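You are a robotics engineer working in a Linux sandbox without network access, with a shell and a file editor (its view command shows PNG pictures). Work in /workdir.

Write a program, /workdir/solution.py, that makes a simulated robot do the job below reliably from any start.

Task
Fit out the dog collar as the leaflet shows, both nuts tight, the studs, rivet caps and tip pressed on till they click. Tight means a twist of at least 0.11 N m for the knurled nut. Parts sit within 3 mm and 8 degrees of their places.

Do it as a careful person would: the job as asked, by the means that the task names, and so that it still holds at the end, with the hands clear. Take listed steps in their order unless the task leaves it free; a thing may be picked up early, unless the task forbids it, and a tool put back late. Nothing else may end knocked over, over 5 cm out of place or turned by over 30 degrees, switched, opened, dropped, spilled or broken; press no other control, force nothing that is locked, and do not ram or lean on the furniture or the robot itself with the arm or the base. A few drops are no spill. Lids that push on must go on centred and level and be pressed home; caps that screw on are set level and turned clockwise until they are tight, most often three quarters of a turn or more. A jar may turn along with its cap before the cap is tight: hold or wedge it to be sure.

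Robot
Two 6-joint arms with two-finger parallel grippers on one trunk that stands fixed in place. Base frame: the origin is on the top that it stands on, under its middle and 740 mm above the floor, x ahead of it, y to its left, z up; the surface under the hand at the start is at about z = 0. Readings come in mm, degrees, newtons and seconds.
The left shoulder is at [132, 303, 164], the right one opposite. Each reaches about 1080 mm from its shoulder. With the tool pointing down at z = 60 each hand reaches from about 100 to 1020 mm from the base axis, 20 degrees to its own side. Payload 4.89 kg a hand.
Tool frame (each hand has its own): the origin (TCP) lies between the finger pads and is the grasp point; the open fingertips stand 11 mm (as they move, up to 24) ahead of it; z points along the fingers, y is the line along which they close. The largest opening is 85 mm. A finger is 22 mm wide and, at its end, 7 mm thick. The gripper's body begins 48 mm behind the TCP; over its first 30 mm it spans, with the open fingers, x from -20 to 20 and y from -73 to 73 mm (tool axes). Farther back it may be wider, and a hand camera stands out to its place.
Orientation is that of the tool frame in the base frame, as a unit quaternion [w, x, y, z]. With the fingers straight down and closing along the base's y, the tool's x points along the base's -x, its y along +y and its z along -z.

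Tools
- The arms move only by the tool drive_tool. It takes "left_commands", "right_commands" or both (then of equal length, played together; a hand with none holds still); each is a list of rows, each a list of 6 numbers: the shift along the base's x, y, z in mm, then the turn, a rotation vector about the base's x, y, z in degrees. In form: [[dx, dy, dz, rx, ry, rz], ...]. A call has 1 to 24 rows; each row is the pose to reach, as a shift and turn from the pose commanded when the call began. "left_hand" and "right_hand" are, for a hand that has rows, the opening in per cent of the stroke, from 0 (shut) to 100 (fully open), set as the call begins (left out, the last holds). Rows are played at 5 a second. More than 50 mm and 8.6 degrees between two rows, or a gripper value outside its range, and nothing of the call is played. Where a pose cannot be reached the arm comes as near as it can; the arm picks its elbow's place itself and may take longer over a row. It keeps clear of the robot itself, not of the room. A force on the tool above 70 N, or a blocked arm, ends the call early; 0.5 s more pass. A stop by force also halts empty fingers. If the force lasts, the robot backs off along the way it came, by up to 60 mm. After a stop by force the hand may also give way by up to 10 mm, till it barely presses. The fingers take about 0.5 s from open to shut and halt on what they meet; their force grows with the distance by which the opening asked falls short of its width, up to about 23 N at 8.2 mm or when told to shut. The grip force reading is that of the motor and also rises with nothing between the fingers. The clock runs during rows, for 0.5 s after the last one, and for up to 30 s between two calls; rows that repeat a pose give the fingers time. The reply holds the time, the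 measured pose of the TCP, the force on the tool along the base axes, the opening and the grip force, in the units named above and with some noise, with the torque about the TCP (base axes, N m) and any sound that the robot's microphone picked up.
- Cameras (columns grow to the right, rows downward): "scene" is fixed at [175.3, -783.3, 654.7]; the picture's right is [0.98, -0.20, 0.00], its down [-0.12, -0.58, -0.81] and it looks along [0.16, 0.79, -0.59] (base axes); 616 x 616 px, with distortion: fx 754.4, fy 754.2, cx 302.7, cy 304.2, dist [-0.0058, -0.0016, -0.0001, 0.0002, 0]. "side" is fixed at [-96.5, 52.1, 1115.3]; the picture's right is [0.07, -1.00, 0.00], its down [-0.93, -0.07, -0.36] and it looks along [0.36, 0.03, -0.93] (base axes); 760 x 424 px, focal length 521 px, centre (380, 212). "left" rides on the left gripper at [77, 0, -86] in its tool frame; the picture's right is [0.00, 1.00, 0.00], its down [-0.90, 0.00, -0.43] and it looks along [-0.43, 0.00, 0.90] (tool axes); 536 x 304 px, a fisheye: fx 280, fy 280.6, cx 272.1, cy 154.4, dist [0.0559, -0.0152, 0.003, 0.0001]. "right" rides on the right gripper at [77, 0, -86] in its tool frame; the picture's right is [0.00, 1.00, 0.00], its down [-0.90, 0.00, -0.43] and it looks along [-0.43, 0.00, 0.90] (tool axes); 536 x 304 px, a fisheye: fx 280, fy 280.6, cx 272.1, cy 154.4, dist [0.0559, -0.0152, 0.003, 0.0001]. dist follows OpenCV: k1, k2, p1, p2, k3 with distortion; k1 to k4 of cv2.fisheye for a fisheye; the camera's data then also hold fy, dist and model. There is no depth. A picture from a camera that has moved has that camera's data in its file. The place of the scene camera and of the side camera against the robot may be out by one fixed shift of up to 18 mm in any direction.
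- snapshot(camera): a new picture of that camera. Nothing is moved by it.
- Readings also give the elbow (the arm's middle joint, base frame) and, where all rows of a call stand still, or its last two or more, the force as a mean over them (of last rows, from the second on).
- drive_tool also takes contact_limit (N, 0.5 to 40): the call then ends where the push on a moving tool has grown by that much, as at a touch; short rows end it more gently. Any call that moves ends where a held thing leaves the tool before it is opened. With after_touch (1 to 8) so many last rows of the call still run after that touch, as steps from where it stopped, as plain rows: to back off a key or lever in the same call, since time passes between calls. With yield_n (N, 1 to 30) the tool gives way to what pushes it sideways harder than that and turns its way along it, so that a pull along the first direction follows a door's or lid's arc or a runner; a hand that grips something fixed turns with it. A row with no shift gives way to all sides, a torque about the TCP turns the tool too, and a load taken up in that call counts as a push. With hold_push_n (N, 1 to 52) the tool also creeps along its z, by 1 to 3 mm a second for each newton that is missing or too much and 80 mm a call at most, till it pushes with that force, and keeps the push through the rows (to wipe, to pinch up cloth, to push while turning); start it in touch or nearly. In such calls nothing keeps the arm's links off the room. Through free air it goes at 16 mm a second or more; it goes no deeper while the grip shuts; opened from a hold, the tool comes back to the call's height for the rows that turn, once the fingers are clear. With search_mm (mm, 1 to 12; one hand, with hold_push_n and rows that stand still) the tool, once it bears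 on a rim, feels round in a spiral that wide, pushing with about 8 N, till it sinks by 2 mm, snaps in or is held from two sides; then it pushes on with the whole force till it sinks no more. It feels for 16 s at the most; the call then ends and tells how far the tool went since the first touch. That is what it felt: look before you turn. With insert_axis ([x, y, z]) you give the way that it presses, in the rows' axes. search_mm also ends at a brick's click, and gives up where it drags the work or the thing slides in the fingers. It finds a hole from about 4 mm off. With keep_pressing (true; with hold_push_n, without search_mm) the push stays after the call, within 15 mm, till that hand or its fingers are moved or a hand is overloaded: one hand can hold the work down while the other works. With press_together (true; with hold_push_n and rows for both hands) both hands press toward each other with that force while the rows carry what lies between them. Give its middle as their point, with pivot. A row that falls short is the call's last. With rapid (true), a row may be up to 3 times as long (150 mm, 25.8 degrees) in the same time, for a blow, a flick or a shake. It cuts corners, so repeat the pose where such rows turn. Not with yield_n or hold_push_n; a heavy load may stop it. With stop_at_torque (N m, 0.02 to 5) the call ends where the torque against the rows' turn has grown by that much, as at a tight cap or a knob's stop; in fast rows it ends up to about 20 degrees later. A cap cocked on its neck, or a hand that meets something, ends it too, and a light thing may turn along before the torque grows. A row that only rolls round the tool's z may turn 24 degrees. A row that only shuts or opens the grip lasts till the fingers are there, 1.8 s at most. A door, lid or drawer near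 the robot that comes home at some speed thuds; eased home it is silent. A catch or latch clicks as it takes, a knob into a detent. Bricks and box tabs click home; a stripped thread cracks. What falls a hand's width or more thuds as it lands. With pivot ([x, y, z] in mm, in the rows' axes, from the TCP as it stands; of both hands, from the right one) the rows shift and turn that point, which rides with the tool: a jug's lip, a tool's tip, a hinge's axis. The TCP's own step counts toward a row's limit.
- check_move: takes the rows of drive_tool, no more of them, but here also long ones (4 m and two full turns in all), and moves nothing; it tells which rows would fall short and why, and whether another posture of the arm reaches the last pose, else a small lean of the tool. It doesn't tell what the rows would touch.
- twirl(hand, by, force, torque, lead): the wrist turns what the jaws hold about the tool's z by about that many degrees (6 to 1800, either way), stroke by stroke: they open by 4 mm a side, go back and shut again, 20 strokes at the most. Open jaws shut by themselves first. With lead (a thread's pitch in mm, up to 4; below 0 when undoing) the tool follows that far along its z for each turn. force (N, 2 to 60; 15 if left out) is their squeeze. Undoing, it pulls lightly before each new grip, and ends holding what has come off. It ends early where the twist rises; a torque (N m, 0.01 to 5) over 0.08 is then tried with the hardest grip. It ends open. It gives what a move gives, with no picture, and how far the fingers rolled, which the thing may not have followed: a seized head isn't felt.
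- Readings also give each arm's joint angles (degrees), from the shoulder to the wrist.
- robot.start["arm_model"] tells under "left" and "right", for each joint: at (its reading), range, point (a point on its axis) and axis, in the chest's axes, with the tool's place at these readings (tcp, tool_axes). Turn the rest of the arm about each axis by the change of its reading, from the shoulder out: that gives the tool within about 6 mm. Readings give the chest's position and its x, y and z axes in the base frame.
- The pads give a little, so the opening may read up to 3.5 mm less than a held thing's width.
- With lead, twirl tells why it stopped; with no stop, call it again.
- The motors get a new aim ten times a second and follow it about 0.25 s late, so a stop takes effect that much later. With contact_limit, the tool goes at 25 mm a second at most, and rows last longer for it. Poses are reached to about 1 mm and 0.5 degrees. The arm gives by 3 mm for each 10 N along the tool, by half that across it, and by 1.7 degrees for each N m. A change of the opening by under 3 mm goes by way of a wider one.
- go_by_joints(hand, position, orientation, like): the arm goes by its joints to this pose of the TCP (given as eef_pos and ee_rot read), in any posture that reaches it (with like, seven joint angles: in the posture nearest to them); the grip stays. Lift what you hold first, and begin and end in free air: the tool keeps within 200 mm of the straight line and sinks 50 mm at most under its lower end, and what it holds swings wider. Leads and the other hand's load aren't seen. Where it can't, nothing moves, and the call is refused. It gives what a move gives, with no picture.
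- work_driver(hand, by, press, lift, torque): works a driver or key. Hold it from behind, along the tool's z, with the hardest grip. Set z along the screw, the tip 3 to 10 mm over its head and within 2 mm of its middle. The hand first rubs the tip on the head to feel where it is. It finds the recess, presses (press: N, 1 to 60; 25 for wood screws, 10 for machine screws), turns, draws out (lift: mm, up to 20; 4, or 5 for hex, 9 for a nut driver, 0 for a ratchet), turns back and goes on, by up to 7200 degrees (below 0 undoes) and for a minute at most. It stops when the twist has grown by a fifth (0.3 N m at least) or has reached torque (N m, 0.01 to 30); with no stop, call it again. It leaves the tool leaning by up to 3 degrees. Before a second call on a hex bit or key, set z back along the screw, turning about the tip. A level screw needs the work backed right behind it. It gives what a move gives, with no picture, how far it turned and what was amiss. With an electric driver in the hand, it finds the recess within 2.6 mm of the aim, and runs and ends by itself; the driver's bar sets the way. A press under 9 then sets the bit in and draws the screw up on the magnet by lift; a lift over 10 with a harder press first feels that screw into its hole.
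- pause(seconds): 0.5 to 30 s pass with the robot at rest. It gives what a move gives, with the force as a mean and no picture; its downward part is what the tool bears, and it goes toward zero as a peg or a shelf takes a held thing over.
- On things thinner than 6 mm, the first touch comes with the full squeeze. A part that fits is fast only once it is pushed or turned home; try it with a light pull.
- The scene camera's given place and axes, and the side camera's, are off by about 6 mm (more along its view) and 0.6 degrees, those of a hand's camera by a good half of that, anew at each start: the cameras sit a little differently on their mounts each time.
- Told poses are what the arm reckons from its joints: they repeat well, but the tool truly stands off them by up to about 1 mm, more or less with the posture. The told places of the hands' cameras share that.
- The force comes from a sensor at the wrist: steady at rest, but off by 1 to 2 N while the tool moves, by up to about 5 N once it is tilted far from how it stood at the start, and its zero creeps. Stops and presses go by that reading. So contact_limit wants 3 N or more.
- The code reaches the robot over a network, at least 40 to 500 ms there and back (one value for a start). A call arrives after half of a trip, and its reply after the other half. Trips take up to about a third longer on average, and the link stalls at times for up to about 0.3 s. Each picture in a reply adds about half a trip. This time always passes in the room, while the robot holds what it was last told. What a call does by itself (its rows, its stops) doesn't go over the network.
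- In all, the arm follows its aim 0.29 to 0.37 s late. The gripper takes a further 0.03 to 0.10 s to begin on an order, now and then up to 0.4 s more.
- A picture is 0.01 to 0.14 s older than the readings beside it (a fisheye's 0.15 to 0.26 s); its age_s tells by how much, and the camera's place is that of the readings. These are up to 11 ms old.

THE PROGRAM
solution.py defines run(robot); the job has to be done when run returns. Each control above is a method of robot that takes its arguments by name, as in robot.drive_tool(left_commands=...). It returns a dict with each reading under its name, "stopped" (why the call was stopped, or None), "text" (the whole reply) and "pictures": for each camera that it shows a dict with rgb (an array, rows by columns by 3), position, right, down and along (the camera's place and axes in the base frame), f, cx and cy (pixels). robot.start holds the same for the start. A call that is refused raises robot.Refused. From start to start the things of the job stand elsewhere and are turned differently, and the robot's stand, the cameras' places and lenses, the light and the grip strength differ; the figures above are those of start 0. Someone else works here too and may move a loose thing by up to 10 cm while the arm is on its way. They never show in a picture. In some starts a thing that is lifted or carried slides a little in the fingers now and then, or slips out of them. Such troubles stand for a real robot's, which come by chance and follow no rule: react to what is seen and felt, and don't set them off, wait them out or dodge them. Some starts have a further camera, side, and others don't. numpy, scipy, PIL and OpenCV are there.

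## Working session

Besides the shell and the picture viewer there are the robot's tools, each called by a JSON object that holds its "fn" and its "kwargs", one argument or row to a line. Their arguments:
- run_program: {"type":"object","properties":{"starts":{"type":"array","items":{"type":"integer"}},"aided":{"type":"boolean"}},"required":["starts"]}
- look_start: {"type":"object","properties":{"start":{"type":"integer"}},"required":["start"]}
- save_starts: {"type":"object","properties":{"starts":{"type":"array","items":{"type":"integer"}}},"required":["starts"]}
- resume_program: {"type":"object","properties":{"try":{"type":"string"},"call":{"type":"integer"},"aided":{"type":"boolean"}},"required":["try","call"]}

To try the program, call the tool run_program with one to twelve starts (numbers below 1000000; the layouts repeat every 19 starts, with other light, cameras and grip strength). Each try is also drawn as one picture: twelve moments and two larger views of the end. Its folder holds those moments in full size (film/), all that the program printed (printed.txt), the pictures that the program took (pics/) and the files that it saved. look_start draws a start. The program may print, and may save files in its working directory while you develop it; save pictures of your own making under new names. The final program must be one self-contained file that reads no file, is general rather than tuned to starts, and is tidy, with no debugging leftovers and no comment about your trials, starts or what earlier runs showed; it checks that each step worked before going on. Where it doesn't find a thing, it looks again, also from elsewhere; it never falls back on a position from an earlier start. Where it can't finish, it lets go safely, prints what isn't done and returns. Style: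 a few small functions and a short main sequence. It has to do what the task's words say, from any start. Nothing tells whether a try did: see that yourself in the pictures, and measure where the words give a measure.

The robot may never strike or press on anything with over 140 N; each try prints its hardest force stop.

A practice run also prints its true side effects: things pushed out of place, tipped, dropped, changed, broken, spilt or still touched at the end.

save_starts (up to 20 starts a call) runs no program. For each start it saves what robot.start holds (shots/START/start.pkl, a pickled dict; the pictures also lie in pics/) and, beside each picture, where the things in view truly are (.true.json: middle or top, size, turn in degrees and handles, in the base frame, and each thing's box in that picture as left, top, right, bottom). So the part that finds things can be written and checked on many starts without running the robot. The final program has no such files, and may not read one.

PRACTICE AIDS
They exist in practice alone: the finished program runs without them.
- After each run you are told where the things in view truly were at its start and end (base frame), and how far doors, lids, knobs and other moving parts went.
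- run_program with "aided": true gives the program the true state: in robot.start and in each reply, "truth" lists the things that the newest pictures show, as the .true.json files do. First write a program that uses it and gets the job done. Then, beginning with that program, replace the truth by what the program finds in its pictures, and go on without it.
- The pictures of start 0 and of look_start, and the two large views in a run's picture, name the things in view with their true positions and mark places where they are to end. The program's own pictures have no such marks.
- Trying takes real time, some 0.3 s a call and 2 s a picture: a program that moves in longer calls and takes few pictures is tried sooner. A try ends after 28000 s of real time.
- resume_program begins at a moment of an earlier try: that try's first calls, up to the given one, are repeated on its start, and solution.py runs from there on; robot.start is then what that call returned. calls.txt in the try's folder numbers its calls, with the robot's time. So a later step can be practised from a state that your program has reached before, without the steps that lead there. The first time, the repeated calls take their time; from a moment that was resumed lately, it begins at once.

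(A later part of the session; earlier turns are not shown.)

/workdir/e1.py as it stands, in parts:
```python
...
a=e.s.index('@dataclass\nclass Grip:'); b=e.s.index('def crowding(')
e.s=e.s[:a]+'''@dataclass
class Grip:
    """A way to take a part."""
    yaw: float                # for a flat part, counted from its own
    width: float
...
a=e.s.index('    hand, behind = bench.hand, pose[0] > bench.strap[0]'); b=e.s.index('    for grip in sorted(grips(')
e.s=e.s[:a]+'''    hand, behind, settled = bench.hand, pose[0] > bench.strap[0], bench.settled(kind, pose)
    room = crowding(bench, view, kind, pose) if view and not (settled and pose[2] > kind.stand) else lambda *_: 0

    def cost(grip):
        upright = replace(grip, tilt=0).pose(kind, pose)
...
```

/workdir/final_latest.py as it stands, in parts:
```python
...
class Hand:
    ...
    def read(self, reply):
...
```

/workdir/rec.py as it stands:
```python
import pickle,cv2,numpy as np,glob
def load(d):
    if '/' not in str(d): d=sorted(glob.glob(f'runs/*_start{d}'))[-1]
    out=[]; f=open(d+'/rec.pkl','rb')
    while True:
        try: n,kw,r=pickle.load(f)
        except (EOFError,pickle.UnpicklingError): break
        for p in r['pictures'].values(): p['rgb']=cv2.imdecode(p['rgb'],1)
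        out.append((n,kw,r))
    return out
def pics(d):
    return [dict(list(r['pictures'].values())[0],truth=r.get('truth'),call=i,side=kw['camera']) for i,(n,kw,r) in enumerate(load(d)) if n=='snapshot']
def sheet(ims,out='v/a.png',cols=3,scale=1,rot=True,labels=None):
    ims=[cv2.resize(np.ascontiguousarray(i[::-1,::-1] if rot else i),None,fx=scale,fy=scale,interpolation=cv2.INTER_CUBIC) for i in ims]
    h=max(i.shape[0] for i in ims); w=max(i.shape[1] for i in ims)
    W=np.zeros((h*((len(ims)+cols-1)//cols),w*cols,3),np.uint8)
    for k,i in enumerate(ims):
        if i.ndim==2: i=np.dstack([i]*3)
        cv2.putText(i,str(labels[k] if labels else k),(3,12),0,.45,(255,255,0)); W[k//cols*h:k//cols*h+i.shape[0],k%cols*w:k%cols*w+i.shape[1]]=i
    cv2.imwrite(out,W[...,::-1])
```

```bash
cd /workdir && ls runs | tail -12 && cat story.py && grep -n "=====\|MISHAP\|DROPPED\|PICK FAILED\|AGAIN\|ROOM\|LOCATE" runs/034_start17/log.txt | awk -F: '$1>0' | sed -n '/red stud/,$p' | cut -c1-210 | head -90
```

```text
033_start24
033_start252
033_start43
033_start5
034_start12
034_start13
034_start14
034_start15
034_start16
034_start17
034_start18
034_start43
import sys,re
d=sys.argv[1]; kind=sys.argv[2]; n=int(sys.argv[3]) if len(sys.argv)>3 else 60
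skip=int(sys.argv[4]) if len(sys.argv)>4 else 0
on=False;last=None;out=[];prev=''
for l in open(d+'/log.txt').read().split('\n'):
    m=re.search(r'picture (\d+)',l)
    if m: last=int(m.group(1))
    if l.startswith('====='): on=kind in l
    if not on: continue
    s=re.sub(r'\.0\b','',l)
    s=re.sub(r'TRUE (buckle|lead ring|cover tab|name plate|strap tip)','T',s)
    if l.startswith(('MISHAP','ROOM','DROPPED','DRAGGED','HELD','SEATED','FLOORS','GAVE')) or (l.startswith('LOCATE') and 'none' not in l) or (l.startswith('PLAN') and prev.startswith('LOCATE')):
        out.append(f'{last} '+s[:125])
    if l.startswith('  #') and re.search(r' w (\S+) (\S+)',l) and ' 1 r ' in l and float(re.search(r' w (\S+) (\S+)',l).group(2))>3: out.append('    grip '+s[s.index('['):][:90])
    prev=l
print('\n'.join(out[skip:skip+n]))
465:===== red stud -31
470:LOCATE red stud 0.74 [133.91, -56.39, 0.0, 0.0, 0.0] TRUE stone stud [134.0, -57.0, 7.0] yaw -48.0 tilt 0 [0.0, 13.0]
475:LOCATE red stud 0.81 [133.76, -56.29, 0.0, 0.0, 0.0] TRUE stone stud [134.0, -57.0, 7.0] yaw -48.0 tilt 0 [0.0, 13.0]
492:===== red stud 91
497:LOCATE red stud 0.85 [296.76, -262.71, 0.0, 0.0, 0.0] TRUE stone stud [297.0, -263.0, 7.0] yaw -57.0 tilt 0 [0.0, 13.0]
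502:LOCATE red stud 0.77 [296.92, -262.6, 0.0, 0.0, 0.0] TRUE stone stud [297.0, -263.0, 7.0] yaw -57.0 tilt 0 [0.0, 13.0]
507:MISHAP the part slipped out of the fingers
509:DROPPED red stud [349.7, -140.5, 71.8] [307.0, -37.0, 7.0] tilt 0 uv [-13.0, -88.0]
510:===== red stud 91
513:AGAIN ['0.14 [303.  90.   5.]', '0.14 [303.  84.  13.]', '0.12 [401.  69.  19.]']
516:AGAIN ['0.31 [ 242. -173.    0.]', '0.14 [303.  90.   5.]', '0.14 [303.  84.  13.]', '0.12 [401.  69.  19.]']
519:AGAIN ['0.33 [ 240. -175.    0.]', '0.14 [303.  90.   5.]', '0.14 [303.  84.  13.]', '0.12 [401.  69.  19.]']
522:AGAIN ['0.33 [ 240. -175.    0.]', '0.15 [304.  89.  13.]', '0.15 [402. 194.  19.]', '0.15 [304.  90.   5.]']
525:AGAIN ['0.33 [ 240. -175.    0.]', '0.15 [304.  89.  13.]', '0.15 [402. 194.  19.]', '0.15 [304.  90.   5.]']
528:AGAIN ['0.33 [ 240. -175.    0.]', '0.15 [304.  89.  13.]', '0.15 [402. 194.  19.]', '0.15 [304.  90.   5.]']
531:AGAIN ['0.33 [ 240. -175.    0.]', '0.15 [304.  89.  13.]', '0.15 [402. 194.  19.]', '0.15 [304.  90.   5.]']
534:AGAIN ['0.33 [ 240. -175.    0.]', '0.15 [304.  89.  13.]', '0.15 [402. 194.  19.]', '0.15 [304.  90.   5.]']
537:AGAIN ['0.33 [ 240. -175.    0.]', '0.18 [402. 200.  19.]', '0.15 [304.  89.  13.]', '0.15 [402. 194.  19.]']
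542:LOCATE red stud 0.52 [238.08, -172.51, 0.0, 0.0, 0.0] TRUE stone stud [238.0, -174.0, 7.0] yaw 93.0 tilt 90 [-2.0, 16.0]
547:LOCATE red stud 0.58 [236.22, -173.74, 0.0, 1.22, 90.0] TRUE stone stud [238.0, -174.0, 7.0] yaw 93.0 tilt 90 [-2.0, 16.0]
553:ROOM 50.33 [244.0, -158.0, 0.0, -73.78, 0.0]
556:MISHAP the part slipped out of the fingers
558:DROPPED red stud [243.5, -159.7, 71.9] [242.0, -198.0, 7.0] tilt 139 uv [148.0, -153.0]
559:===== red stud 91
562:AGAIN ['0.31 [ 240. -196.    0.]', '0.18 [402. 200.  19.]', '0.15 [304.  89.  13.]', '0.15 [402. 194.  19.]']
565:AGAIN ['0.31 [ 240. -196.    0.]', '0.28 [ 245. -200.    0.]', '0.18 [402. 200.  19.]', '0.15 [304.  89.  13.]']
568:AGAIN ['0.31 [ 240. -196.    0.]', '0.28 [ 245. -200.    0.]', '0.18 [402. 200.  19.]', '0.15 [304.  89.  13.]']
571:AGAIN ['0.31 [ 240. -196.    0.]', '0.28 [ 245. -200.    0.]', '0.18 [402. 200.  19.]', '0.15 [304.  89.  13.]']
574:AGAIN ['0.31 [ 240. -196.    0.]', '0.28 [ 245. -200.    0.]', '0.18 [402. 200.  19.]', '0.15 [304.  89.  13.]']
577:AGAIN ['0.32 [ 239. -197.    0.]', '0.28 [ 245. -200.    0.]', '0.18 [402. 200.  19.]', '0.15 [304.  89.  13.]']
580:AGAIN ['0.32 [ 239. -197.    0.]', '0.28 [ 245. -200.    0.]', '0.18 [402. 200.  19.]', '0.15 [304.  89.  13.]']
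583:AGAIN ['0.32 [ 239. -197.    0.]', '0.28 [ 245. -200.    0.]', '0.18 [402. 200.  19.]', '0.15 [304.  89.  13.]']
586:AGAIN ['0.32 [ 239. -197.    0.]', '0.28 [ 245. -200.    0.]', '0.20 [403. 199.  19.]', '0.16 [383. 200.  19.]']
591:LOCATE red stud 0.75 [239.73, -198.2, 0.0, 0.0, 0.0] TRUE stone stud [242.0, -198.0, 7.0] yaw -118.0 tilt 139 [-4.0, 18.0]
596:LOCATE red stud 0.75 [240.82, -196.83, 0.0, 327.92, 140.0] TRUE stone stud [242.0, -198.0, 7.0] yaw -118.0 tilt 139 [-4.0, 18.0]
602:ROOM 50.36 [272.0, -194.0, 0.0, -32.08, 0.0]
613:LOCATE red stud 0.55 [269.68, -193.18, 0.0, 0.0, 0.0] TRUE stone stud [271.0, -195.0, 7.0] yaw 128.0 tilt 139 [-4.0, 18.0]
618:LOCATE red stud 0.84 [272.72, -193.01, 0.0, 211.65, 140.0] TRUE stone stud [271.0, -195.0, 7.0] yaw 128.0 tilt 139 [-4.0, 18.0]
624:ROOM 50.76 [272.0, -192.0, 0.0, 180.0, 0.0]
637:PICK FAILED no red stud is there [272.0, -192.0, 0.0, 180.0, 0.0]
642:LOCATE red stud 0.65 [221.12, -205.64, 0.0, 0.0, 0.0] TRUE cone stud [221.0, -206.0, 9.0] yaw -42.0 tilt 0 [0.0, 18.0]
647:LOCATE red stud 0.59 [221.27, -207.42, 0.0, 281.71, 118.0] TRUE cone stud [221.0, -206.0, 9.0] yaw -42.0 tilt 0 [0.0, 18.0]
648:PICK FAILED no red stud is there [222.47, -201.75, 0.0, 0.0, 0.0]
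653:LOCATE red stud 0.5 [400.98, 198.72, 19.0, 0.0, 0.0] TRUE buckle [395.0, 188.0, 20.0] yaw -90.0 tilt 0 [17.0, 22.0]
658:LOCATE red stud 0.61 [406.29, 199.02, 19.0, 270.35, 118.0] TRUE buckle [395.0, 188.0, 20.0] yaw -90.0 tilt 0 [17.0, 22.0]
665:MISHAP the red stud was missed
666:===== red stud 91
669:AGAIN ['0.26 [ 252. -193.    0.]', '0.25 [406. 199.  19.]', '0.16 [388.  77.  19.]', '0.16 [383. 200.  19.]']
672:AGAIN ['0.26 [ 252. -193.    0.]', '0.25 [406. 199.  19.]', '0.16 [388.  77.  19.]', '0.16 [383. 200.  19.]']
675:AGAIN ['0.26 [ 252. -193.    0.]', '0.25 [406. 199.  19.]', '0.16 [388.  77.  19.]', '0.16 [383. 200.  19.]']
678:AGAIN ['0.26 [ 252. -193.    0.]', '0.25 [406. 199.  19.]', '0.16 [388.  77.  19.]', '0.16 [383. 200.  19.]']
681:AGAIN ['0.26 [ 252. -193.    0.]', '0.25 [406. 199.  19.]', '0.16 [388.  77.  19.]', '0.16 [383. 200.  19.]']
684:AGAIN ['0.33 [ 250. -197.    0.]', '0.25 [406. 199.  19.]', '0.16 [388.  77.  19.]', '0.16 [383. 200.  19.]']
687:AGAIN ['0.33 [ 250. -197.    0.]', '0.25 [406. 199.  19.]', '0.16 [388.  77.  19.]', '0.16 [383. 200.  19.]']
690:AGAIN ['0.33 [ 250. -197.    0.]', '0.25 [406. 199.  19.]', '0.16 [388.  77.  19.]', '0.16 [383. 200.  19.]']
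693:AGAIN ['0.33 [ 250. -197.    0.]', '0.25 [406. 199.  19.]', '0.16 [388.  77.  19.]', '0.16 [383. 200.  19.]']
698:LOCATE red stud 0.48 [397.47, 198.76, 19.0, 0.0, 0.0] TRUE buckle [394.0, 189.0, 20.0] yaw -90.0 tilt 0 [17.0, 22.0]
703:LOCATE red stud 0.65 [404.05, 199.46, 19.0, 270.97, 118.0] TRUE buckle [394.0, 189.0, 20.0] yaw -90.0 tilt 0 [17.0, 22.0]
704:PICK FAILED no red stud is there [406.29, 199.02, 19.0, 270.35, 0.0]
709:LOCATE red stud 0.44 [381.41, 193.76, 19.0, 0.0, 0.0] TRUE buckle [394.0, 189.0, 20.0] yaw -90.0 tilt 0 [17.0, 22.0]
714:LOCATE red stud 0.49 [380.94, 195.44, 19.0, 290.7, 118.0] TRUE buckle [394.0, 189.0, 20.0] yaw -90.0 tilt 0 [17.0, 22.0]
721:MISHAP the red stud was missed
722:===== red stud 91
725:AGAIN ['0.33 [ 250. -197.    0.]', '0.25 [381. 195.  19.]', '0.16 [400. 194.  19.]', '0.16 [388.  77.  19.]']
728:AGAIN ['0.33 [ 250. -197.    0.]', '0.25 [381. 195.  19.]', '0.16 [400. 194.  19.]', '0.16 [388.  77.  19.]']
731:AGAIN ['0.33 [ 250. -197.    0.]', '0.25 [381. 195.  19.]', '0.16 [400. 194.  19.]', '0.16 [388.  77.  19.]']
734:AGAIN ['0.33 [ 250. -197.    0.]', '0.25 [381. 195.  19.]', '0.17 [248.  89.   5.]', '0.16 [400. 194.  19.]']
737:AGAIN ['0.33 [ 250. -197.    0.]', '0.25 [381. 195.  19.]', '0.17 [307. -37.   0.]', '0.17 [248.  89.   5.]']
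740:AGAIN ['0.33 [ 250. -197.    0.]', '0.25 [381. 195.  19.]', '0.17 [307. -37.   0.]', '0.17 [248.  89.   5.]']
743:AGAIN ['0.34 [ 250. -197.    0.]', '0.25 [381. 195.  19.]', '0.17 [307. -37.   0.]', '0.17 [248.  89.   5.]']
746:AGAIN ['0.34 [ 250. -197.    0.]', '0.25 [381. 195.  19.]', '0.17 [307. -37.   0.]', '0.17 [248.  89.   5.]']
749:AGAIN ['0.34 [ 250. -197.    0.]', '0.25 [381. 195.  19.]', '0.17 [307. -37.   0.]', '0.17 [248.  89.   5.]']
754:LOCATE red stud 0.43 [384.75, 195.81, 19.0, 0.0, 0.0] TRUE buckle [394.0, 188.0, 20.0] yaw -89.0 tilt 0 [17.0, 22.0]
759:LOCATE red stud 0.59 [387.45, 198.05, 19.0, 269.58, 118.0] TRUE buckle [394.0, 188.0, 20.0] yaw -89.0 tilt 0 [17.0, 22.0]
766:MISHAP the red stud was missed
767:===== red stud 91
770:AGAIN ['0.34 [ 250. -197.    0.]', '0.25 [387. 198.  19.]', '0.17 [307. -37.   0.]', '0.17 [248.  89.   5.]']
773:AGAIN ['0.34 [ 250. -197.    0.]', '0.25 [387. 198.  19.]', '0.17 [307. -37.   0.]', '0.17 [248.  89.   5.]']
776:AGAIN ['0.34 [ 250. -197.    0.]', '0.25 [387. 198.  19.]', '0.17 [307. -37.   0.]', '0.17 [248.  89.   5.]']
779:AGAIN ['0.34 [ 250. -197.    0.]', '0.25 [387. 198.  19.]', '0.17 [307. -37.   0.]', '0.17 [248.  89.   5.]']
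782:AGAIN ['0.34 [ 250. -197.    0.]', '0.25 [387. 198.  19.]', '0.17 [307. -37.   0.]', '0.17 [248.  89.   5.]']
785:AGAIN ['0.34 [ 250. -197.    0.]', '0.25 [387. 198.  19.]', '0.17 [307. -37.   0.]', '0.17 [248.  89.   5.]']
788:AGAIN ['0.34 [ 250. -197.    0.]', '0.25 [387. 198.  19.]', '0.17 [307. -37.   0.]', '0.17 [248.  89.   5.]']
791:AGAIN ['0.34 [ 250. -197.    0.]', '0.25 [387. 198.  19.]', '0.17 [307. -37.   0.]', '0.17 [248.  89.   5.]']
794:AGAIN ['0.34 [ 250. -197.    0.]', '0.25 [387. 198.  19.]', '0.17 [307. -37.   0.]', '0.17 [248.  89.   5.]']
799:PICK FAILED no red stud is there [387.45, 198.05, 19.0, 269.58, 0.0]
804:LOCATE red stud 0.51 [396.25, 198.86, 19.0, 0.0, 0.0] TRUE buckle [393.0, 189.0, 20.0] yaw -88.0 tilt 0 [17.0, 22.0]
809:LOCATE red stud 0.65 [400.25, 199.57, 19.0, 271.78, 118.0] TRUE buckle [393.0, 189.0, 20.0] yaw -88.0 tilt 0 [17.0, 22.0]
816:MISHAP the red stud was missed
817:===== red stud 91
```

```bash
cd /workdir && ls runs | cut -c1-3 | sort -u | tail -9 | tr '\n' ' '; cat dr.sh; sh dr.sh 031 2>&1 | cut -c1-170 | head -70; cat mkpairs.py; cat slips.py
```

```text
026 027 028 029 030 031 032 033 034 for d in runs/$1_start*; do echo == $d; grep "DROPPED\|MISHAP\|GAVE\|SEATED\|DRAGGED" $d/log.txt | sed -E 's/DROPPED (.*) \[[^]]*\] \[[^]]*, ([0-9.]+)\] tilt/D \1 z\2 t/; s/DRAGGED.*/drag/; s/MISHAP (the )?//; s/\.0\b//g; s/SEATED ([a-z ]+) (True|False).*/SEAT/; s/no [a-z ]+ could be taken up/none/; s/[a-z ]+ was missed/miss/; s/part slipped out of the fingers/SLIP/; s/[a-z ]+ has slid in the fingers/slid/; s/[a-z ]+ does not go on/noon/; s/[a-z ]+ is not in its place/notin/; s/(GAVE UP).*/\1/' | grep -v "on purpose" | tr '\n' ';' | sed 's/;D /\n  D /g' | cut -c1-160; echo; done
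== runs/031_start210
D buckle z3 t 0 uv [-216, -67];SLIP
  D buckle z3 t 0 uv [-216, -67];SLIP
  D buckle z3 t 0 uv [-47, -73];SEAT
  D lead ring z3 t 0 uv [-142, -68]
  D lead ring z8 t 14 uv [-76, -74];SEAT;drag;miss;SLIP
  D cover tab z16 t 0 uv [34, -120]
  D cover tab z6 t 4 uv [-25, -93];drag;miss;drag;miss;SEAT
  D name plate z6 t 20 uv [10, -122];drag;miss;drag;miss;SLIP
  D name plate z2 t 0 uv [87, -92];SEAT
  D strap tip z6 t 180 uv [370, -125]
  D strap tip z6 t 180 uv [212, -151];slid;noon;noon;SLIP
  D strap tip z11 t 17 uv [160, -49];SEAT;

== runs/031_start211
SEAT
  D lead ring z8 t 0 uv [-174, -93]
  D lead ring z5 t 7 uv [-176, -63];SEAT
  D cover tab z3 t 0 uv [-142, -77];drag;miss;SEAT
  D name plate z12 t 44 uv [29, -42];drag;miss;drag;miss;drag;miss;drag;miss;drag;miss;drag;miss;drag;miss;GAVE UP;

== runs/031_start212
D buckle z11 t 25 uv [-242, -47];miss;miss;miss;miss;miss;miss;miss;GAVE UP;

== runs/031_start228
D buckle z14 t 18 uv [-272, -130];miss;miss;miss;miss;miss;SEAT;SEAT;SEAT
  D name plate z5 t 5 uv [-69, -89]
  D name plate z13 t 3 uv [-3, -59];SEAT;SEAT;

== runs/031_start236
D buckle z20 t 7 uv [-240, -20]
  D buckle z12 t 10 uv [-209, -57];miss;miss;miss;miss;miss;miss;GAVE UP;

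== runs/031_start238
SEAT
  D lead ring z8 t 0 uv [-184, -106]
  D lead ring z3 t 0 uv [-188, -66];SEAT
  D cover tab z6 t 169 uv [-153, -69]
  D cover tab z25 t 180 uv [-183, -1];arm fell short;slid;drag;miss;drag;miss;drag;miss;SEAT;notin;GAVE UP;

== runs/031_start241
D buckle z20 t 0 uv [-237, 0];miss;miss;miss;miss;miss;miss;miss;GAVE UP;

== runs/031_start246
D buckle z11 t 9 uv [-95, -62];miss;SLIP
  D buckle z3 t 0 uv [-23, -85];SEAT
  D lead ring z12 t 24 uv [-167, -45];SLIP
  D lead ring z9 t 21 uv [-123, -55];SEAT;SEAT
  D name plate z2 t 0 uv [23, -55];drag;miss;drag;miss;drag;miss;SLIP
  D name plate z11 t 13 uv [8, -55];SEAT
  D strap tip z9 t 31 uv [235, -54]
  D strap tip z9 t 31 uv [179, -55];SEAT;

import glob,pickle,re,sys,numpy as np,cv2
from rec import load
exec(open('vision.py').read())
out=[]
NAMES={k.name for k in PARTS if k.period}
for d in sorted(glob.glob('runs/02[4-8]_*')+glob.glob('runs/03[0134]_*')+glob.glob('runs/03[5-9]_*')):
    try: L=open(d+'/log.txt').read().split('\n')
    except: continue
    c=[l for l in L if l.startswith('CALIB')]
    if not c or not any('slipped' in l for l in L): continue
    mount=np.array(eval(c[-1][c[-1].rindex('['):])); strap=np.array(eval(c[-1][6:c[-1].index(']')+1]))
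    step={};cur=None;lost=False
    for l in L:
        if l.startswith('====='):
            new=l[6:].rsplit(' ',1)[0]
            if new!=cur: lost=False
            cur=new
        if 'slipped' in l: lost=True
        m=re.match(r'  #(\d+) picture',l)
        if m and lost and cur in NAMES: step[int(m.group(1))]=cur
    if not step: continue
    f=open(d+'/rec.pkl','rb'); i=0; groups={}
    while True:
        try: n,kw,r=pickle.load(f)
        except Exception: break
        if i==0:
            p=r['pictures']['right']; ax=Rotation.from_quat(np.roll(r['right_ee_rot'],-1)).as_matrix(); cam=Camera(p,np.array(r['right_eef_pos']),ax); cam.mount[:]=mount
        if 'right_width' in r: w=r['right_width']
        if i in step and n=='snapshot' and r.get('truth'):
            p=r['pictures']['right']; t=[t for t in r['truth'] if t['name']==step[i]]
            if t and 185<p['position'][2]<250:
                t=t[0]; ax=camera_axes(p)@cam.axes.T; tcp=np.array(p['position'])-ax@cam.place
                if np.hypot(*(tcp[:2]-t['centre'][:2]))<45 and t['centre'][2]<40:
                    groups.setdefault((t['name'],*np.round(np.array(t['centre'])/2.5),round(t['tilt']/3)),[]).append(dict(pic=p,w=w,t=t,call=i))
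        i+=1
    for g in groups.values():
        best=max(((np.linalg.norm(np.subtract(a['pic']['position'],b['pic']['position'])),k,j) for k,a in enumerate(g) for j,b in enumerate(g) if k<=j))
        out.append(dict(run=d[5:],cam=(cam.place,cam.axes,mount),strap=strap,base=best[0],views=[g[best[1]],g[best[2]]],t=g[0]['t']))
pickle.dump(out,open('pairs.pkl','wb'))
from collections import Counter
print(len(out),Counter((o['t']['name'],'lean' if 4<o['t']['tilt']<90 and not(o['t']['name']=='strap tip' and o['t']['tilt']==11) else 'flip' if o['t']['tilt']>90 else 'flat',o['base']>60) for o in out))
import glob,re,sys
n=0
for f in sorted(glob.glob('runs/0[2-9]*_start*/log.txt')):
    if f<'runs/'+(sys.argv[1] if len(sys.argv)>1 else '020'): continue
    L=open(f).read().split('\n'); step=''; out=[]
    for i,l in enumerate(L):
        if l.startswith('====='): step=l[6:]
        if l.startswith('MISHAP the part slipped'):
            d=[x for x in L[i:i+4] if x.startswith('DROPPED') and 'tilt' in x]
            t=float(L[i-1].split()[1]) if L[i-1].startswith('  #') else 0
            t0=None
            for x in L[i-1::-1][:12]:
                m=re.search(r'#\d+ (\S+) 1 r .* w (\S+) (\S+)',x)
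                if m and float(m.group(3))>10: t0=float(m.group(1)); break
            out.append(f"{step.rsplit(' ',1)[0].split()[-1]}@{(t-t0) if t0 else -1:.1f}s "+(re.sub(r'\.0\b','',d[0][d[0].index('tilt'):]).replace('tilt ','t').replace(' uv ','') if d else ''))
    n+=1
    if out: print(f.split('/')[1],'; '.join(out))
print(n)
```

```bash
cd /workdir && cat seq.py rec.py; python3 - <<'E'
import pickle,numpy as np,cv2
P=pickle.load(open('pairs.pkl','rb'))
L=[o for o in P if 4<o['t']['tilt']<90 and not(o['t']['name']=='strap tip' and o['t']['tilt']==11)]
print(len(L)); print(L[0]['t'])
import random
random.seed(1)
S=[o for o in L if o['base']>60][:12]
ims=[]
for o in S:
    im=cv2.imdecode(o['views'][0]['pic']['rgb'],1)[:,:,::-1].copy()
    im=im[20:260,130:410]
    im=cv2.resize(im,None,fx=1.35,fy=1.35)
    cv2.putText(im,f"{o['run']} {o['t']['name']} t{o['t']['tilt']}",(3,12),0,0.42,(255,255,0),1)
    ims.append(im)
cv2.imwrite('v/a.png',np.vstack([np.hstack(ims[i:i+4]) for i in (0,4,8)]))
E
```

```text
import sys,glob,json,cv2,numpy as np
from rec import sheet
d=sys.argv[1]; a,b=int(sys.argv[2]),int(sys.argv[3])
F=sorted(glob.glob(d+'/pics/*_right.png'))[a:b]
ims=[cv2.imread(f)[...,::-1] for f in F]
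lab=[]
for f in F:
    j=json.load(open(f[:-4]+'.json')); lab.append(f.split('/')[-1][:3]+' '+str([round(x) for x in j['position']]))
sheet(ims,cols=int(sys.argv[4]) if len(sys.argv)>4 else 6,scale=float(sys.argv[5]) if len(sys.argv)>5 else .5,labels=lab)
print(len(glob.glob(d+'/pics/*_right.png')))
import pickle,cv2,numpy as np,glob
def load(d):
    if '/' not in str(d): d=sorted(glob.glob(f'runs/*_start{d}'))[-1]
    out=[]; f=open(d+'/rec.pkl','rb')
    while True:
        try: n,kw,r=pickle.load(f)
        except (EOFError,pickle.UnpicklingError): break
        for p in r['pictures'].values(): p['rgb']=cv2.imdecode(p['rgb'],1)
        out.append((n,kw,r))
    return out
def pics(d):
    return [dict(list(r['pictures'].values())[0],truth=r.get('truth'),call=i,side=kw['camera']) for i,(n,kw,r) in enumerate(load(d)) if n=='snapshot']
def sheet(ims,out='v/a.png',cols=3,scale=1,rot=True,labels=None):
    ims=[cv2.resize(np.ascontiguousarray(i[::-1,::-1] if rot else i),None,fx=scale,fy=scale,interpolation=cv2.INTER_CUBIC) for i in ims]
    h=max(i.shape[0] for i in ims); w=max(i.shape[1] for i in ims)
    W=np.zeros((h*((len(ims)+cols-1)//cols),w*cols,3),np.uint8)
    for k,i in enumerate(ims):
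        if i.ndim==2: i=np.dstack([i]*3)
        cv2.putText(i,str(labels[k] if labels else k),(3,12),0,.45,(255,255,0)); W[k//cols*h:k//cols*h+i.shape[0],k%cols*w:k%cols*w+i.shape[1]]=i
    cv2.imwrite(out,W[...,::-1])
173
{'name': 'name plate', 'centre': [249.0, 59.0, 6.0], 'size': [84.0, 24.0, 3.0], 'yaw': -80.0, 'tilt': 6, 'foot_top_z': [0.0, 12.0]}
```

View /workdir/v/a.png

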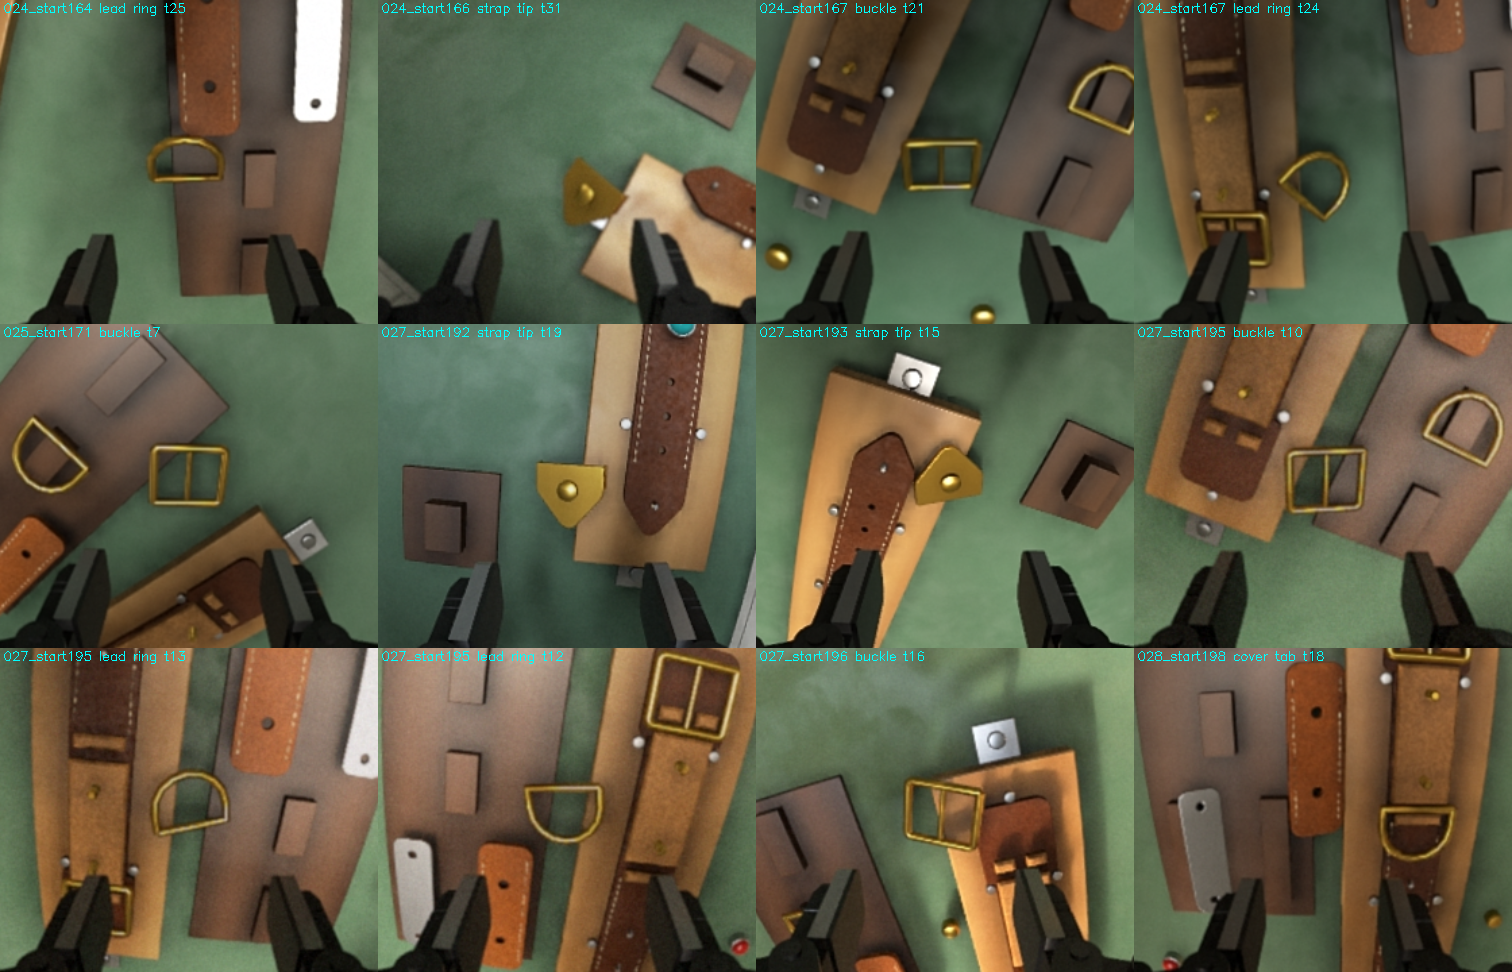

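```bash
cd /workdir && python3 slips.py 022 | cut -c1-200
```

```text
022_start126 stud@3.7s 
022_start131 stud@5.2s ; stud@10.5s 
022_start132 tip@4.0s 
022_start134 tip@2.0s 
023_start143 rivet@5.2s 
024_start163 plate@12.6s t0[29, 0]; stud@5.1s t0[54, -60]
024_start164 nut@3.8s t90[-123, -2]; nut@3.6s t4[-206, -0]
024_start166 stud@8.5s t0[-98, -10]; stud@8.5s t117[85, -10]
024_start167 nut@3.0s t0[-121, -53]; plate@11.4s t0[16, -146]
024_start168 buckle@3.5s t0[-327, -78]; stud@5.3s t88[100, -48]
024_start169 tab@5.8s t18[-160, -40]; plate@4.5s t22[22, -95]
025_start173 nut@3.5s t0[-205, -1]
025_start176 stud@2.9s t0[91, 1]
025_start177 nut@3.3s t93[-107, -48]; tip@3.5s t11[47, -77]; tip@4.1s t11[70, -64]; tip@4.5s t11[138, -75]
026_start178 stud@4.6s t117[-43, 0]
026_start180 stud@6.7s t0[-96, -60]
026_start184 buckle@3.7s t0[-237, -100]; plate@5.3s t12[-54, -57]; tip@4.1s t15[73, -53]
026_start187 stud@11.8s t0[123, 0]
026_start189 buckle@13.1s t0[-240, 0]; plate@6.4s t12[-40, -60]
027_start193 stud@6.0s t119[335, -30]; stud@6.3s t0[123, -0]
027_start194 ring@-1.0s t28[-239, -126]
027_start196 buckle@4.3s t24[-293, -29]; buckle@4.2s t0[-323, -61]; buckle@7.1s t9[-252, -4]
028_start200 ring@4.5s t0[-275, -62]
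028_start203 tab@3.7s t18[-126, -43]; tab@5.3s t0[-121, -61]
028_start208 tip@-1.0s t33[232, -61]
030_start209 buckle@4.6s t24[-103, -63]
030_start219 plate@4.8s t26[33, -47]; plate@5.4s t0[86, -165]
030_start227 ring@6.0s t0[-129, 0]
031_start210 buckle@3.7s t0[-216, -67]; buckle@5.7s t0[-47, -73]; tab@6.6s t0[34, -120]; plate@1.9s t0[87, -92]; tip@4.1s t17[160, -49]
031_start246 buckle@2.5s t0[-23, -85]; ring@4.3s t21[-123, -55]; plate@3.9s t13[8, -55]
033_start43 tip@9.1s t177[239, -23]; tip@6.0s t178[244, -8]; tip@2.5s t178[243, -9]; tip@3.6s t180[210, -78]; tip@2.3s t180[202, -88]
034_start13 stud@6.0s t0[91, -1]
034_start17 stud@5.6s t0[-13, -88]; stud@8.1s t139[148, -153]
034_start18 buckle@4.6s t28[-168, -74]
034_start43 tip@3.6s t11[90, -133]
86
```

```bash
cd /workdir && python3 - <<'E'
import glob,re
from collections import Counter
for f in sorted(glob.glob('runs/02[5-9]*/log.txt')+glob.glob('runs/03*/log.txt')):
    L=[l for l in open(f).read().split('\n')]
    K=[];pic=None
    for l in L:
        m=re.search(r'picture (\d+)',l)
        if m: pic=int(m.group(1))
        if not l.startswith('  #'): K.append((pic,l))
    for i,(p,l) in enumerate(K):
        if l.startswith('LOCATE') and i>=2 and K[i-1][1].startswith('PLAN') and K[i-2][1].startswith('LOCATE') and not K[i+1][1].startswith('PICK FAILED'):
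            m=re.match(r'LOCATE ([a-z ]+) ([\d.]+) (\[.*?\]) TRUE ([a-z ]+)',l)
            if not m: continue
            a,b=m.group(1).split()[-1],m.group(4).strip().split()[-1]
            if a!=b and not(a=='cap' and 'rivet' in m.group(4)) and b!='stud': print(f.split('/')[1],p,l[7:110], '|',K[i+1][1][:30])
E
```

```text
025_start170 96 rivet cap 0.69 [287.72, 336.8, 19.0, 86.2, 90.0] TRUE buckle [296.0, 339.0, 20.0] yaw 90.0 tilt 0 [17.0 | PLAN [287.72, 336.8, 45.2, -93
025_start170 109 rivet cap 0.53 [477.69, -350.29, 0.0, 10.58, 90.0] TRUE none | PLAN [473.82, -351.33, 26.06, 
025_start170 111 rivet cap 0.54 [482.2, -212.64, 0.0, 1.42, 90.0] TRUE none | PLAN [482.2, -205.64, 26.06, 9
025_start170 114 rivet cap 0.45 [164.25, 27.66, 0.0, 231.36, 118.0] TRUE strap tip [164.0, 16.0, 5.0] yaw 93.0 tilt 11 [ | PLAN [164.25, 34.66, 26.06, 90
025_start170 125 rivet cap 0.38 [479.97, -232.94, 13.0, 296.52, 118.0] TRUE none | PLAN [472.97, -232.94, 39.06, 
025_start170 129 rivet cap 0.65 [482.63, -282.27, 5.0, 2.82, 90.0] TRUE none | PLAN [478.63, -282.27, 31.06, 
025_start170 149 rivet cap 0.37 [161.5, 20.12, 13.0, 81.67, 90.0] TRUE strap tip [161.0, 1.0, 5.0] yaw 87.0 tilt 11 [-4. | PLAN [162.04, 23.77, 39.98, -9
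025_start170 166 rivet cap 0.39 [154.74, -7.95, 0.0, 224.59, 118.0] TRUE strap tip [161.0, 1.0, 5.0] yaw 87.0 tilt 11 [- | PLAN [148.67, -11.45, 26.06, 3
025_start170 177 rivet cap 0.51 [479.55, -286.61, 0.0, 176.04, 90.0] TRUE none | PLAN [472.79, -288.42, 26.06, 
025_start170 192 rivet cap 0.63 [178.51, 4.2, 0.0, 216.92, 118.0] TRUE strap tip [159.0, 5.0, 5.0] yaw 125.0 tilt 11 [-4 | PLAN [175.56, 1.98, 27.48, 36.
025_start171 109 knurled nut 0.41 [247.85, -88.38, 0.0, 132.12, 90.0] TRUE strap tip [248.0, -104.0, 5.0] yaw -149.0 til | PLAN [246.82, -84.51, 25.77, -
025_start171 111 knurled nut 0.44 [250.6, -106.23, 0.0, 65.73, 90.0] TRUE strap tip [254.0, -122.0, 5.0] yaw -125.0 tilt | PLAN [249.57, -102.37, 25.77, 
025_start171 128 knurled nut 0.61 [271.75, -145.67, 0.0, 135.7, 118.0] TRUE strap tip [256.0, -143.0, 5.0] yaw -128.0 ti | PLAN [269.13, -143.12, 27.41, 
025_start171 140 knurled nut 0.56 [252.19, -166.41, 0.0, 126.53, 118.0] TRUE strap tip [235.0, -163.0, 5.0] yaw -137.0 t | PLAN [250.01, -163.47, 27.41, 
025_start172 123 teal stud 0.6 [544.98, -64.34, 0.0, 90.7, 90.0] TRUE none | PLAN [549.93, -59.39, 25.95, 4
025_start174 86 knurled nut 0.63 [178.52, -255.8, 0.0, 63.02, 90.0] TRUE strap tip [174.0, -238.0, 5.0] yaw 64.0 tilt 1 | PLAN [177.61, -252.42, 27.09, 
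025_start174 90 knurled nut 0.63 [173.0, -238.03, 0.0, 71.5, 90.0] TRUE strap tip [165.0, -221.0, 5.0] yaw 72.0 tilt 11 | PLAN [171.25, -234.99, 27.09, 
025_start174 110 knurled nut 0.54 [138.61, -217.07, 0.0, 178.53, 90.0] TRUE strap tip [153.0, -209.0, 5.0] yaw 89.0 tilt | PLAN [139.63, -216.48, 26.71, 
025_start174 115 knurled nut 0.54 [162.19, -203.68, 0.0, 198.44, 90.0] TRUE strap tip [172.0, -191.0, 5.0] yaw 109.0 til | PLAN [163.02, -202.85, 26.71, 
025_start176 70 knurled nut 0.37 [86.86, -69.89, 0.0, -4.48, 118.0] TRUE strap tip [76.0, -66.0, 5.0] yaw -143.0 tilt 1 | PLAN [91.81, -74.84, 25.77, 13
025_start176 160 cone stud 0.39 [230.72, 105.2, 0.0, 178.56, 118.0] TRUE none | PLAN [227.04, 105.3, 27.47, -1
025_start176 193 cone stud 0.44 [461.32, -92.18, 0.0, 80.75, 118.0] TRUE none | PLAN [455.26, -88.68, 25.98, -
025_start176 233 cone stud 0.43 [462.97, -151.91, 0.0, 77.65, 118.0] TRUE none | PLAN [458.02, -146.96, 25.98, 
025_start177 58 knurled nut 0.7 [358.89, 265.79, 0.0, 185.67, 118.0] TRUE letter i type [365.0, 270.0, 13.0] yaw -84.0  | PLAN [355.25, 265.43, 27.41, 5
025_start177 60 knurled nut 0.77 [351.19, 160.17, 0.0, 270.6, 90.0] TRUE letter i type [343.0, 158.0, 11.0] yaw -90.0 t | PLAN [351.22, 156.51, 27.41, 9
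025_start177 71 knurled nut 0.61 [352.43, 157.06, 0.0, 100.07, 90.0] TRUE letter i type [344.0, 159.0, 11.0] yaw -90.0  | PLAN [351.79, 160.66, 27.41, -
025_start177 74 knurled nut 0.46 [156.92, -518.96, 0.0, 53.57, 90.0] TRUE strap tip [171.0, -514.0, 5.0] yaw -41.0 tilt | PLAN [167.22, -516.2, 25.49, 1
025_start177 86 knurled nut 0.62 [352.41, 159.94, 0.0, 258.66, 90.0] TRUE letter i type [344.0, 159.0, 11.0] yaw -90.0  | PLAN [351.69, 156.35, 27.41, 7
025_start177 90 knurled nut 0.57 [352.76, 160.84, 0.0, 258.99, 90.0] TRUE letter i type [344.0, 159.0, 11.0] yaw -90.0  | PLAN [352.06, 157.25, 27.41, 7
025_start177 94 knurled nut 0.67 [352.79, 162.69, 0.0, 262.36, 90.0] TRUE letter i type [345.0, 161.0, 11.0] yaw -90.0  | PLAN [352.31, 159.06, 27.41, 8
025_start177 101 knurled nut 0.46 [238.2, -516.54, 0.0, 191.37, 90.0] TRUE strap tip [248.0, -504.0, 6.0] yaw 11.0 tilt  | PLAN [241.24, -514.79, 27.09, 
025_start177 112 knurled nut 0.57 [353.84, 163.61, 0.0, 258.1, 90.0] TRUE letter i type [345.0, 162.0, 11.0] yaw -90.0 t | PLAN [353.08, 160.03, 27.41, 7
025_start177 161 red stud 0.38 [259.23, -512.87, 13.0, 245.52, 140.0] TRUE strap tip [256.0, -508.0, 6.0] yaw 14.0 tilt  | PLAN [260.29, -513.48, 39.47, 
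025_start177 185 red stud 0.46 [368.27, 204.92, 0.0, 38.67, 140.0] TRUE letter a type [365.0, 210.0, 13.0] yaw 86.0 tilt | PLAN [368.27, 204.92, 25.95, -
026_start178 89 teal stud 0.44 [385.53, 103.37, 19.0, 265.87, 140.0] TRUE buckle [394.0, 90.0, 20.0] yaw 90.0 tilt 0 [1 | PLAN [385.27, 99.7, 45.97, 85.
026_start178 108 teal stud 0.46 [382.22, 101.27, 19.0, -19.39, 140.0] TRUE buckle [392.0, 90.0, 20.0] yaw 91.0 tilt 0 [1 | PLAN [382.22, 101.27, 44.95, -
026_start178 130 teal stud 0.38 [382.91, 105.61, 19.0, 296.44, 118.0] TRUE none | PLAN [384.55, 102.32, 45.97, 1
026_start178 133 teal stud 0.41 [385.9, 100.26, 19.0, 145.4, 140.0] TRUE buckle [396.0, 90.0, 20.0] yaw 90.0 tilt 0 [17. | PLAN [382.87, 102.35, 45.97, -
026_start178 153 teal stud 0.48 [238.09, -109.18, 0.0, 69.85, 118.0] TRUE none | PLAN [239.91, -115.94, 25.95, 
026_start178 170 teal stud 0.4 [408.35, 104.21, 19.0, 269.58, 118.0] TRUE buckle [398.0, 89.0, 20.0] yaw 87.0 tilt 0 [17 | PLAN [408.35, 104.21, 44.95, -
026_start178 173 teal stud 0.4 [387.39, 99.17, 19.0, 93.64, 140.0] TRUE buckle [397.0, 89.0, 20.0] yaw 88.0 tilt 0 [17.0 | PLAN [387.15, 102.84, 45.97, -
026_start178 175 teal stud 0.41 [381.84, 96.58, 19.0, 303.5, 140.0] TRUE buckle [392.0, 90.0, 20.0] yaw 92.0 tilt 0 [17. | PLAN [383.87, 93.51, 45.97, 12
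026_start178 199 teal stud 0.37 [402.09, 99.11, 19.0, 48.09, 140.0] TRUE buckle [393.0, 89.0, 20.0] yaw 92.0 tilt 0 [17. | PLAN [402.09, 99.11, 44.95, 60
026_start178 214 teal stud 0.41 [400.76, 98.96, 19.0, 127.62, 140.0] TRUE buckle [393.0, 90.0, 20.0] yaw 91.0 tilt 0 [17 | PLAN [400.76, 98.96, 44.95, 75
026_start178 219 teal stud 0.42 [180.72, -8.03, 5.0, 293.01, 140.0] TRUE none | PLAN [182.16, -11.42, 31.97, 1
026_start178 240 teal stud 0.41 [393.7, 112.09, 19.0, 51.31, 118.0] TRUE none | PLAN [393.7, 112.09, 44.95, 75
026_start178 258 teal stud 0.44 [396.25, 120.07, 19.0, 261.61, 140.0] TRUE none | PLAN [396.25, 120.07, 44.95, -
026_start178 275 teal stud 0.44 [398.34, -448.25, 0.0, 272.17, 118.0] TRUE none | PLAN [398.34, -455.25, 25.95, 
026_start178 282 teal stud 0.53 [255.72, -51.58, 13.0, 164.19, 118.0] TRUE none | PLAN [255.72, -51.58, 38.95, 7
026_start178 294 teal stud 0.43 [404.24, 93.5, 19.0, 130.42, 140.0] TRUE buckle [397.0, 89.0, 20.0] yaw 89.0 tilt 0 [17. | PLAN [404.24, 93.5, 44.95, 60.
026_start178 299 teal stud 0.4 [397.3, 134.86, 19.0, 93.14, 118.0] TRUE none | PLAN [400.77, 132.86, 44.95, -
026_start178 301 teal stud 0.41 [381.91, 100.27, 19.0, 287.16, 118.0] TRUE buckle [394.0, 87.0, 20.0] yaw 90.0 tilt 0 [1 | PLAN [383.0, 96.75, 45.97, 107
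026_start178 316 teal stud 0.41 [398.33, -444.45, 0.0, 304.23, 140.0] TRUE none | PLAN [396.52, -451.21, 25.95, 
027_start190 154 cone stud 0.49 [255.82, 347.76, 0.0, 186.84, 118.0] TRUE none | PLAN [260.77, 352.71, 25.98, 4
027_start190 156 cone stud 0.5 [247.64, 334.53, 0.0, 188.81, 118.0] TRUE none | PLAN [252.59, 339.48, 25.98, 4
027_start190 158 cone stud 0.52 [238.29, 323.79, 0.0, 275.92, 118.0] TRUE none | PLAN [241.79, 329.85, 25.98, 6
027_start190 160 cone stud 0.48 [230.89, 312.0, 0.0, 279.76, 118.0] TRUE none | PLAN [235.84, 316.95, 25.98, 4
027_start190 162 cone stud 0.44 [220.53, 300.84, 0.0, 278.18, 118.0] TRUE none | PLAN [224.03, 306.91, 25.98, 6
027_start190 164 cone stud 0.37 [212.85, 289.95, 0.0, 282.18, 118.0] TRUE none | PLAN [216.35, 296.01, 25.98, 6
027_start190 179 cone stud 0.4 [178.67, 155.72, 13.0, 287.87, 90.0] TRUE parts rest [187.0, 161.0, 7.0] yaw -75.0 tilt 0 | PLAN [179.81, 152.22, 40.47, 1
028_start203 148 strap tip 0.4 [165.14, 282.97, 9.0, 354.52, 11.0] TRUE none | ROOM 43.15 [206.0, 50.0, 4.0, 
031_start238 75 cover tab 0.41 [266.85, 283.93, 13.0, 179.25, 0.0] TRUE none | HELD cover tab fit 0.23 [-0.24
031_start238 89 cover tab 0.51 [352.98, 283.65, 13.0, -0.95, 0.0] TRUE lead ring [348.0, 282.0, 14.0] yaw 0.0 tilt 3 [1 | ROOM 59.19 [342.0, 296.0, 0.0,
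034_start17 92 red stud 0.61 [406.29, 199.02, 19.0, 270.35, 118.0] TRUE buckle [395.0, 188.0, 20.0] yaw -90.0 tilt 0 [ | PLAN [406.29, 199.02, 44.95, 6
034_start17 105 red stud 0.49 [380.94, 195.44, 19.0, 290.7, 118.0] TRUE buckle [394.0, 189.0, 20.0] yaw -90.0 tilt 0 [1 | PLAN [382.25, 191.99, 46.47, 1
034_start17 116 red stud 0.59 [387.45, 198.05, 19.0, 269.58, 118.0] TRUE buckle [394.0, 188.0, 20.0] yaw -89.0 tilt 0 [ | PLAN [387.42, 194.37, 46.47, 8
034_start17 128 red stud 0.65 [400.25, 199.57, 19.0, 271.78, 118.0] TRUE buckle [393.0, 189.0, 20.0] yaw -88.0 tilt 0 [ | PLAN [400.25, 199.57, 44.95, 7
034_start17 140 red stud 0.46 [382.7, 194.71, 19.0, 0.0, 180.0] TRUE buckle [394.0, 189.0, 20.0] yaw -90.0 tilt 0 [17.0 | PLAN [379.51, 196.55, 46.47, -
034_start17 151 red stud 0.62 [384.44, 199.16, 19.0, 269.82, 118.0] TRUE buckle [394.0, 189.0, 20.0] yaw -91.0 tilt 0 [ | PLAN [384.43, 195.47, 46.47, 8
034_start17 166 red stud 0.53 [398.07, 200.29, 19.0, 91.89, 90.0] TRUE buckle [392.0, 189.0, 20.0] yaw -88.0 tilt 0 [17 | PLAN [398.07, 200.29, 44.95, -
034_start17 177 red stud 0.55 [381.27, 204.41, 19.0, 0.44, 90.0] TRUE none | PLAN [381.27, 204.41, 44.95, -
034_start18 36 buckle 0.28 [177.9, 297.4, 13.0, 79.12, 0.0] TRUE lead ring [178.0, 299.0, 16.0] yaw -97.0 tilt 0 [13.0 | HELD buckle fit 0.39 [0.56, 0.
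```

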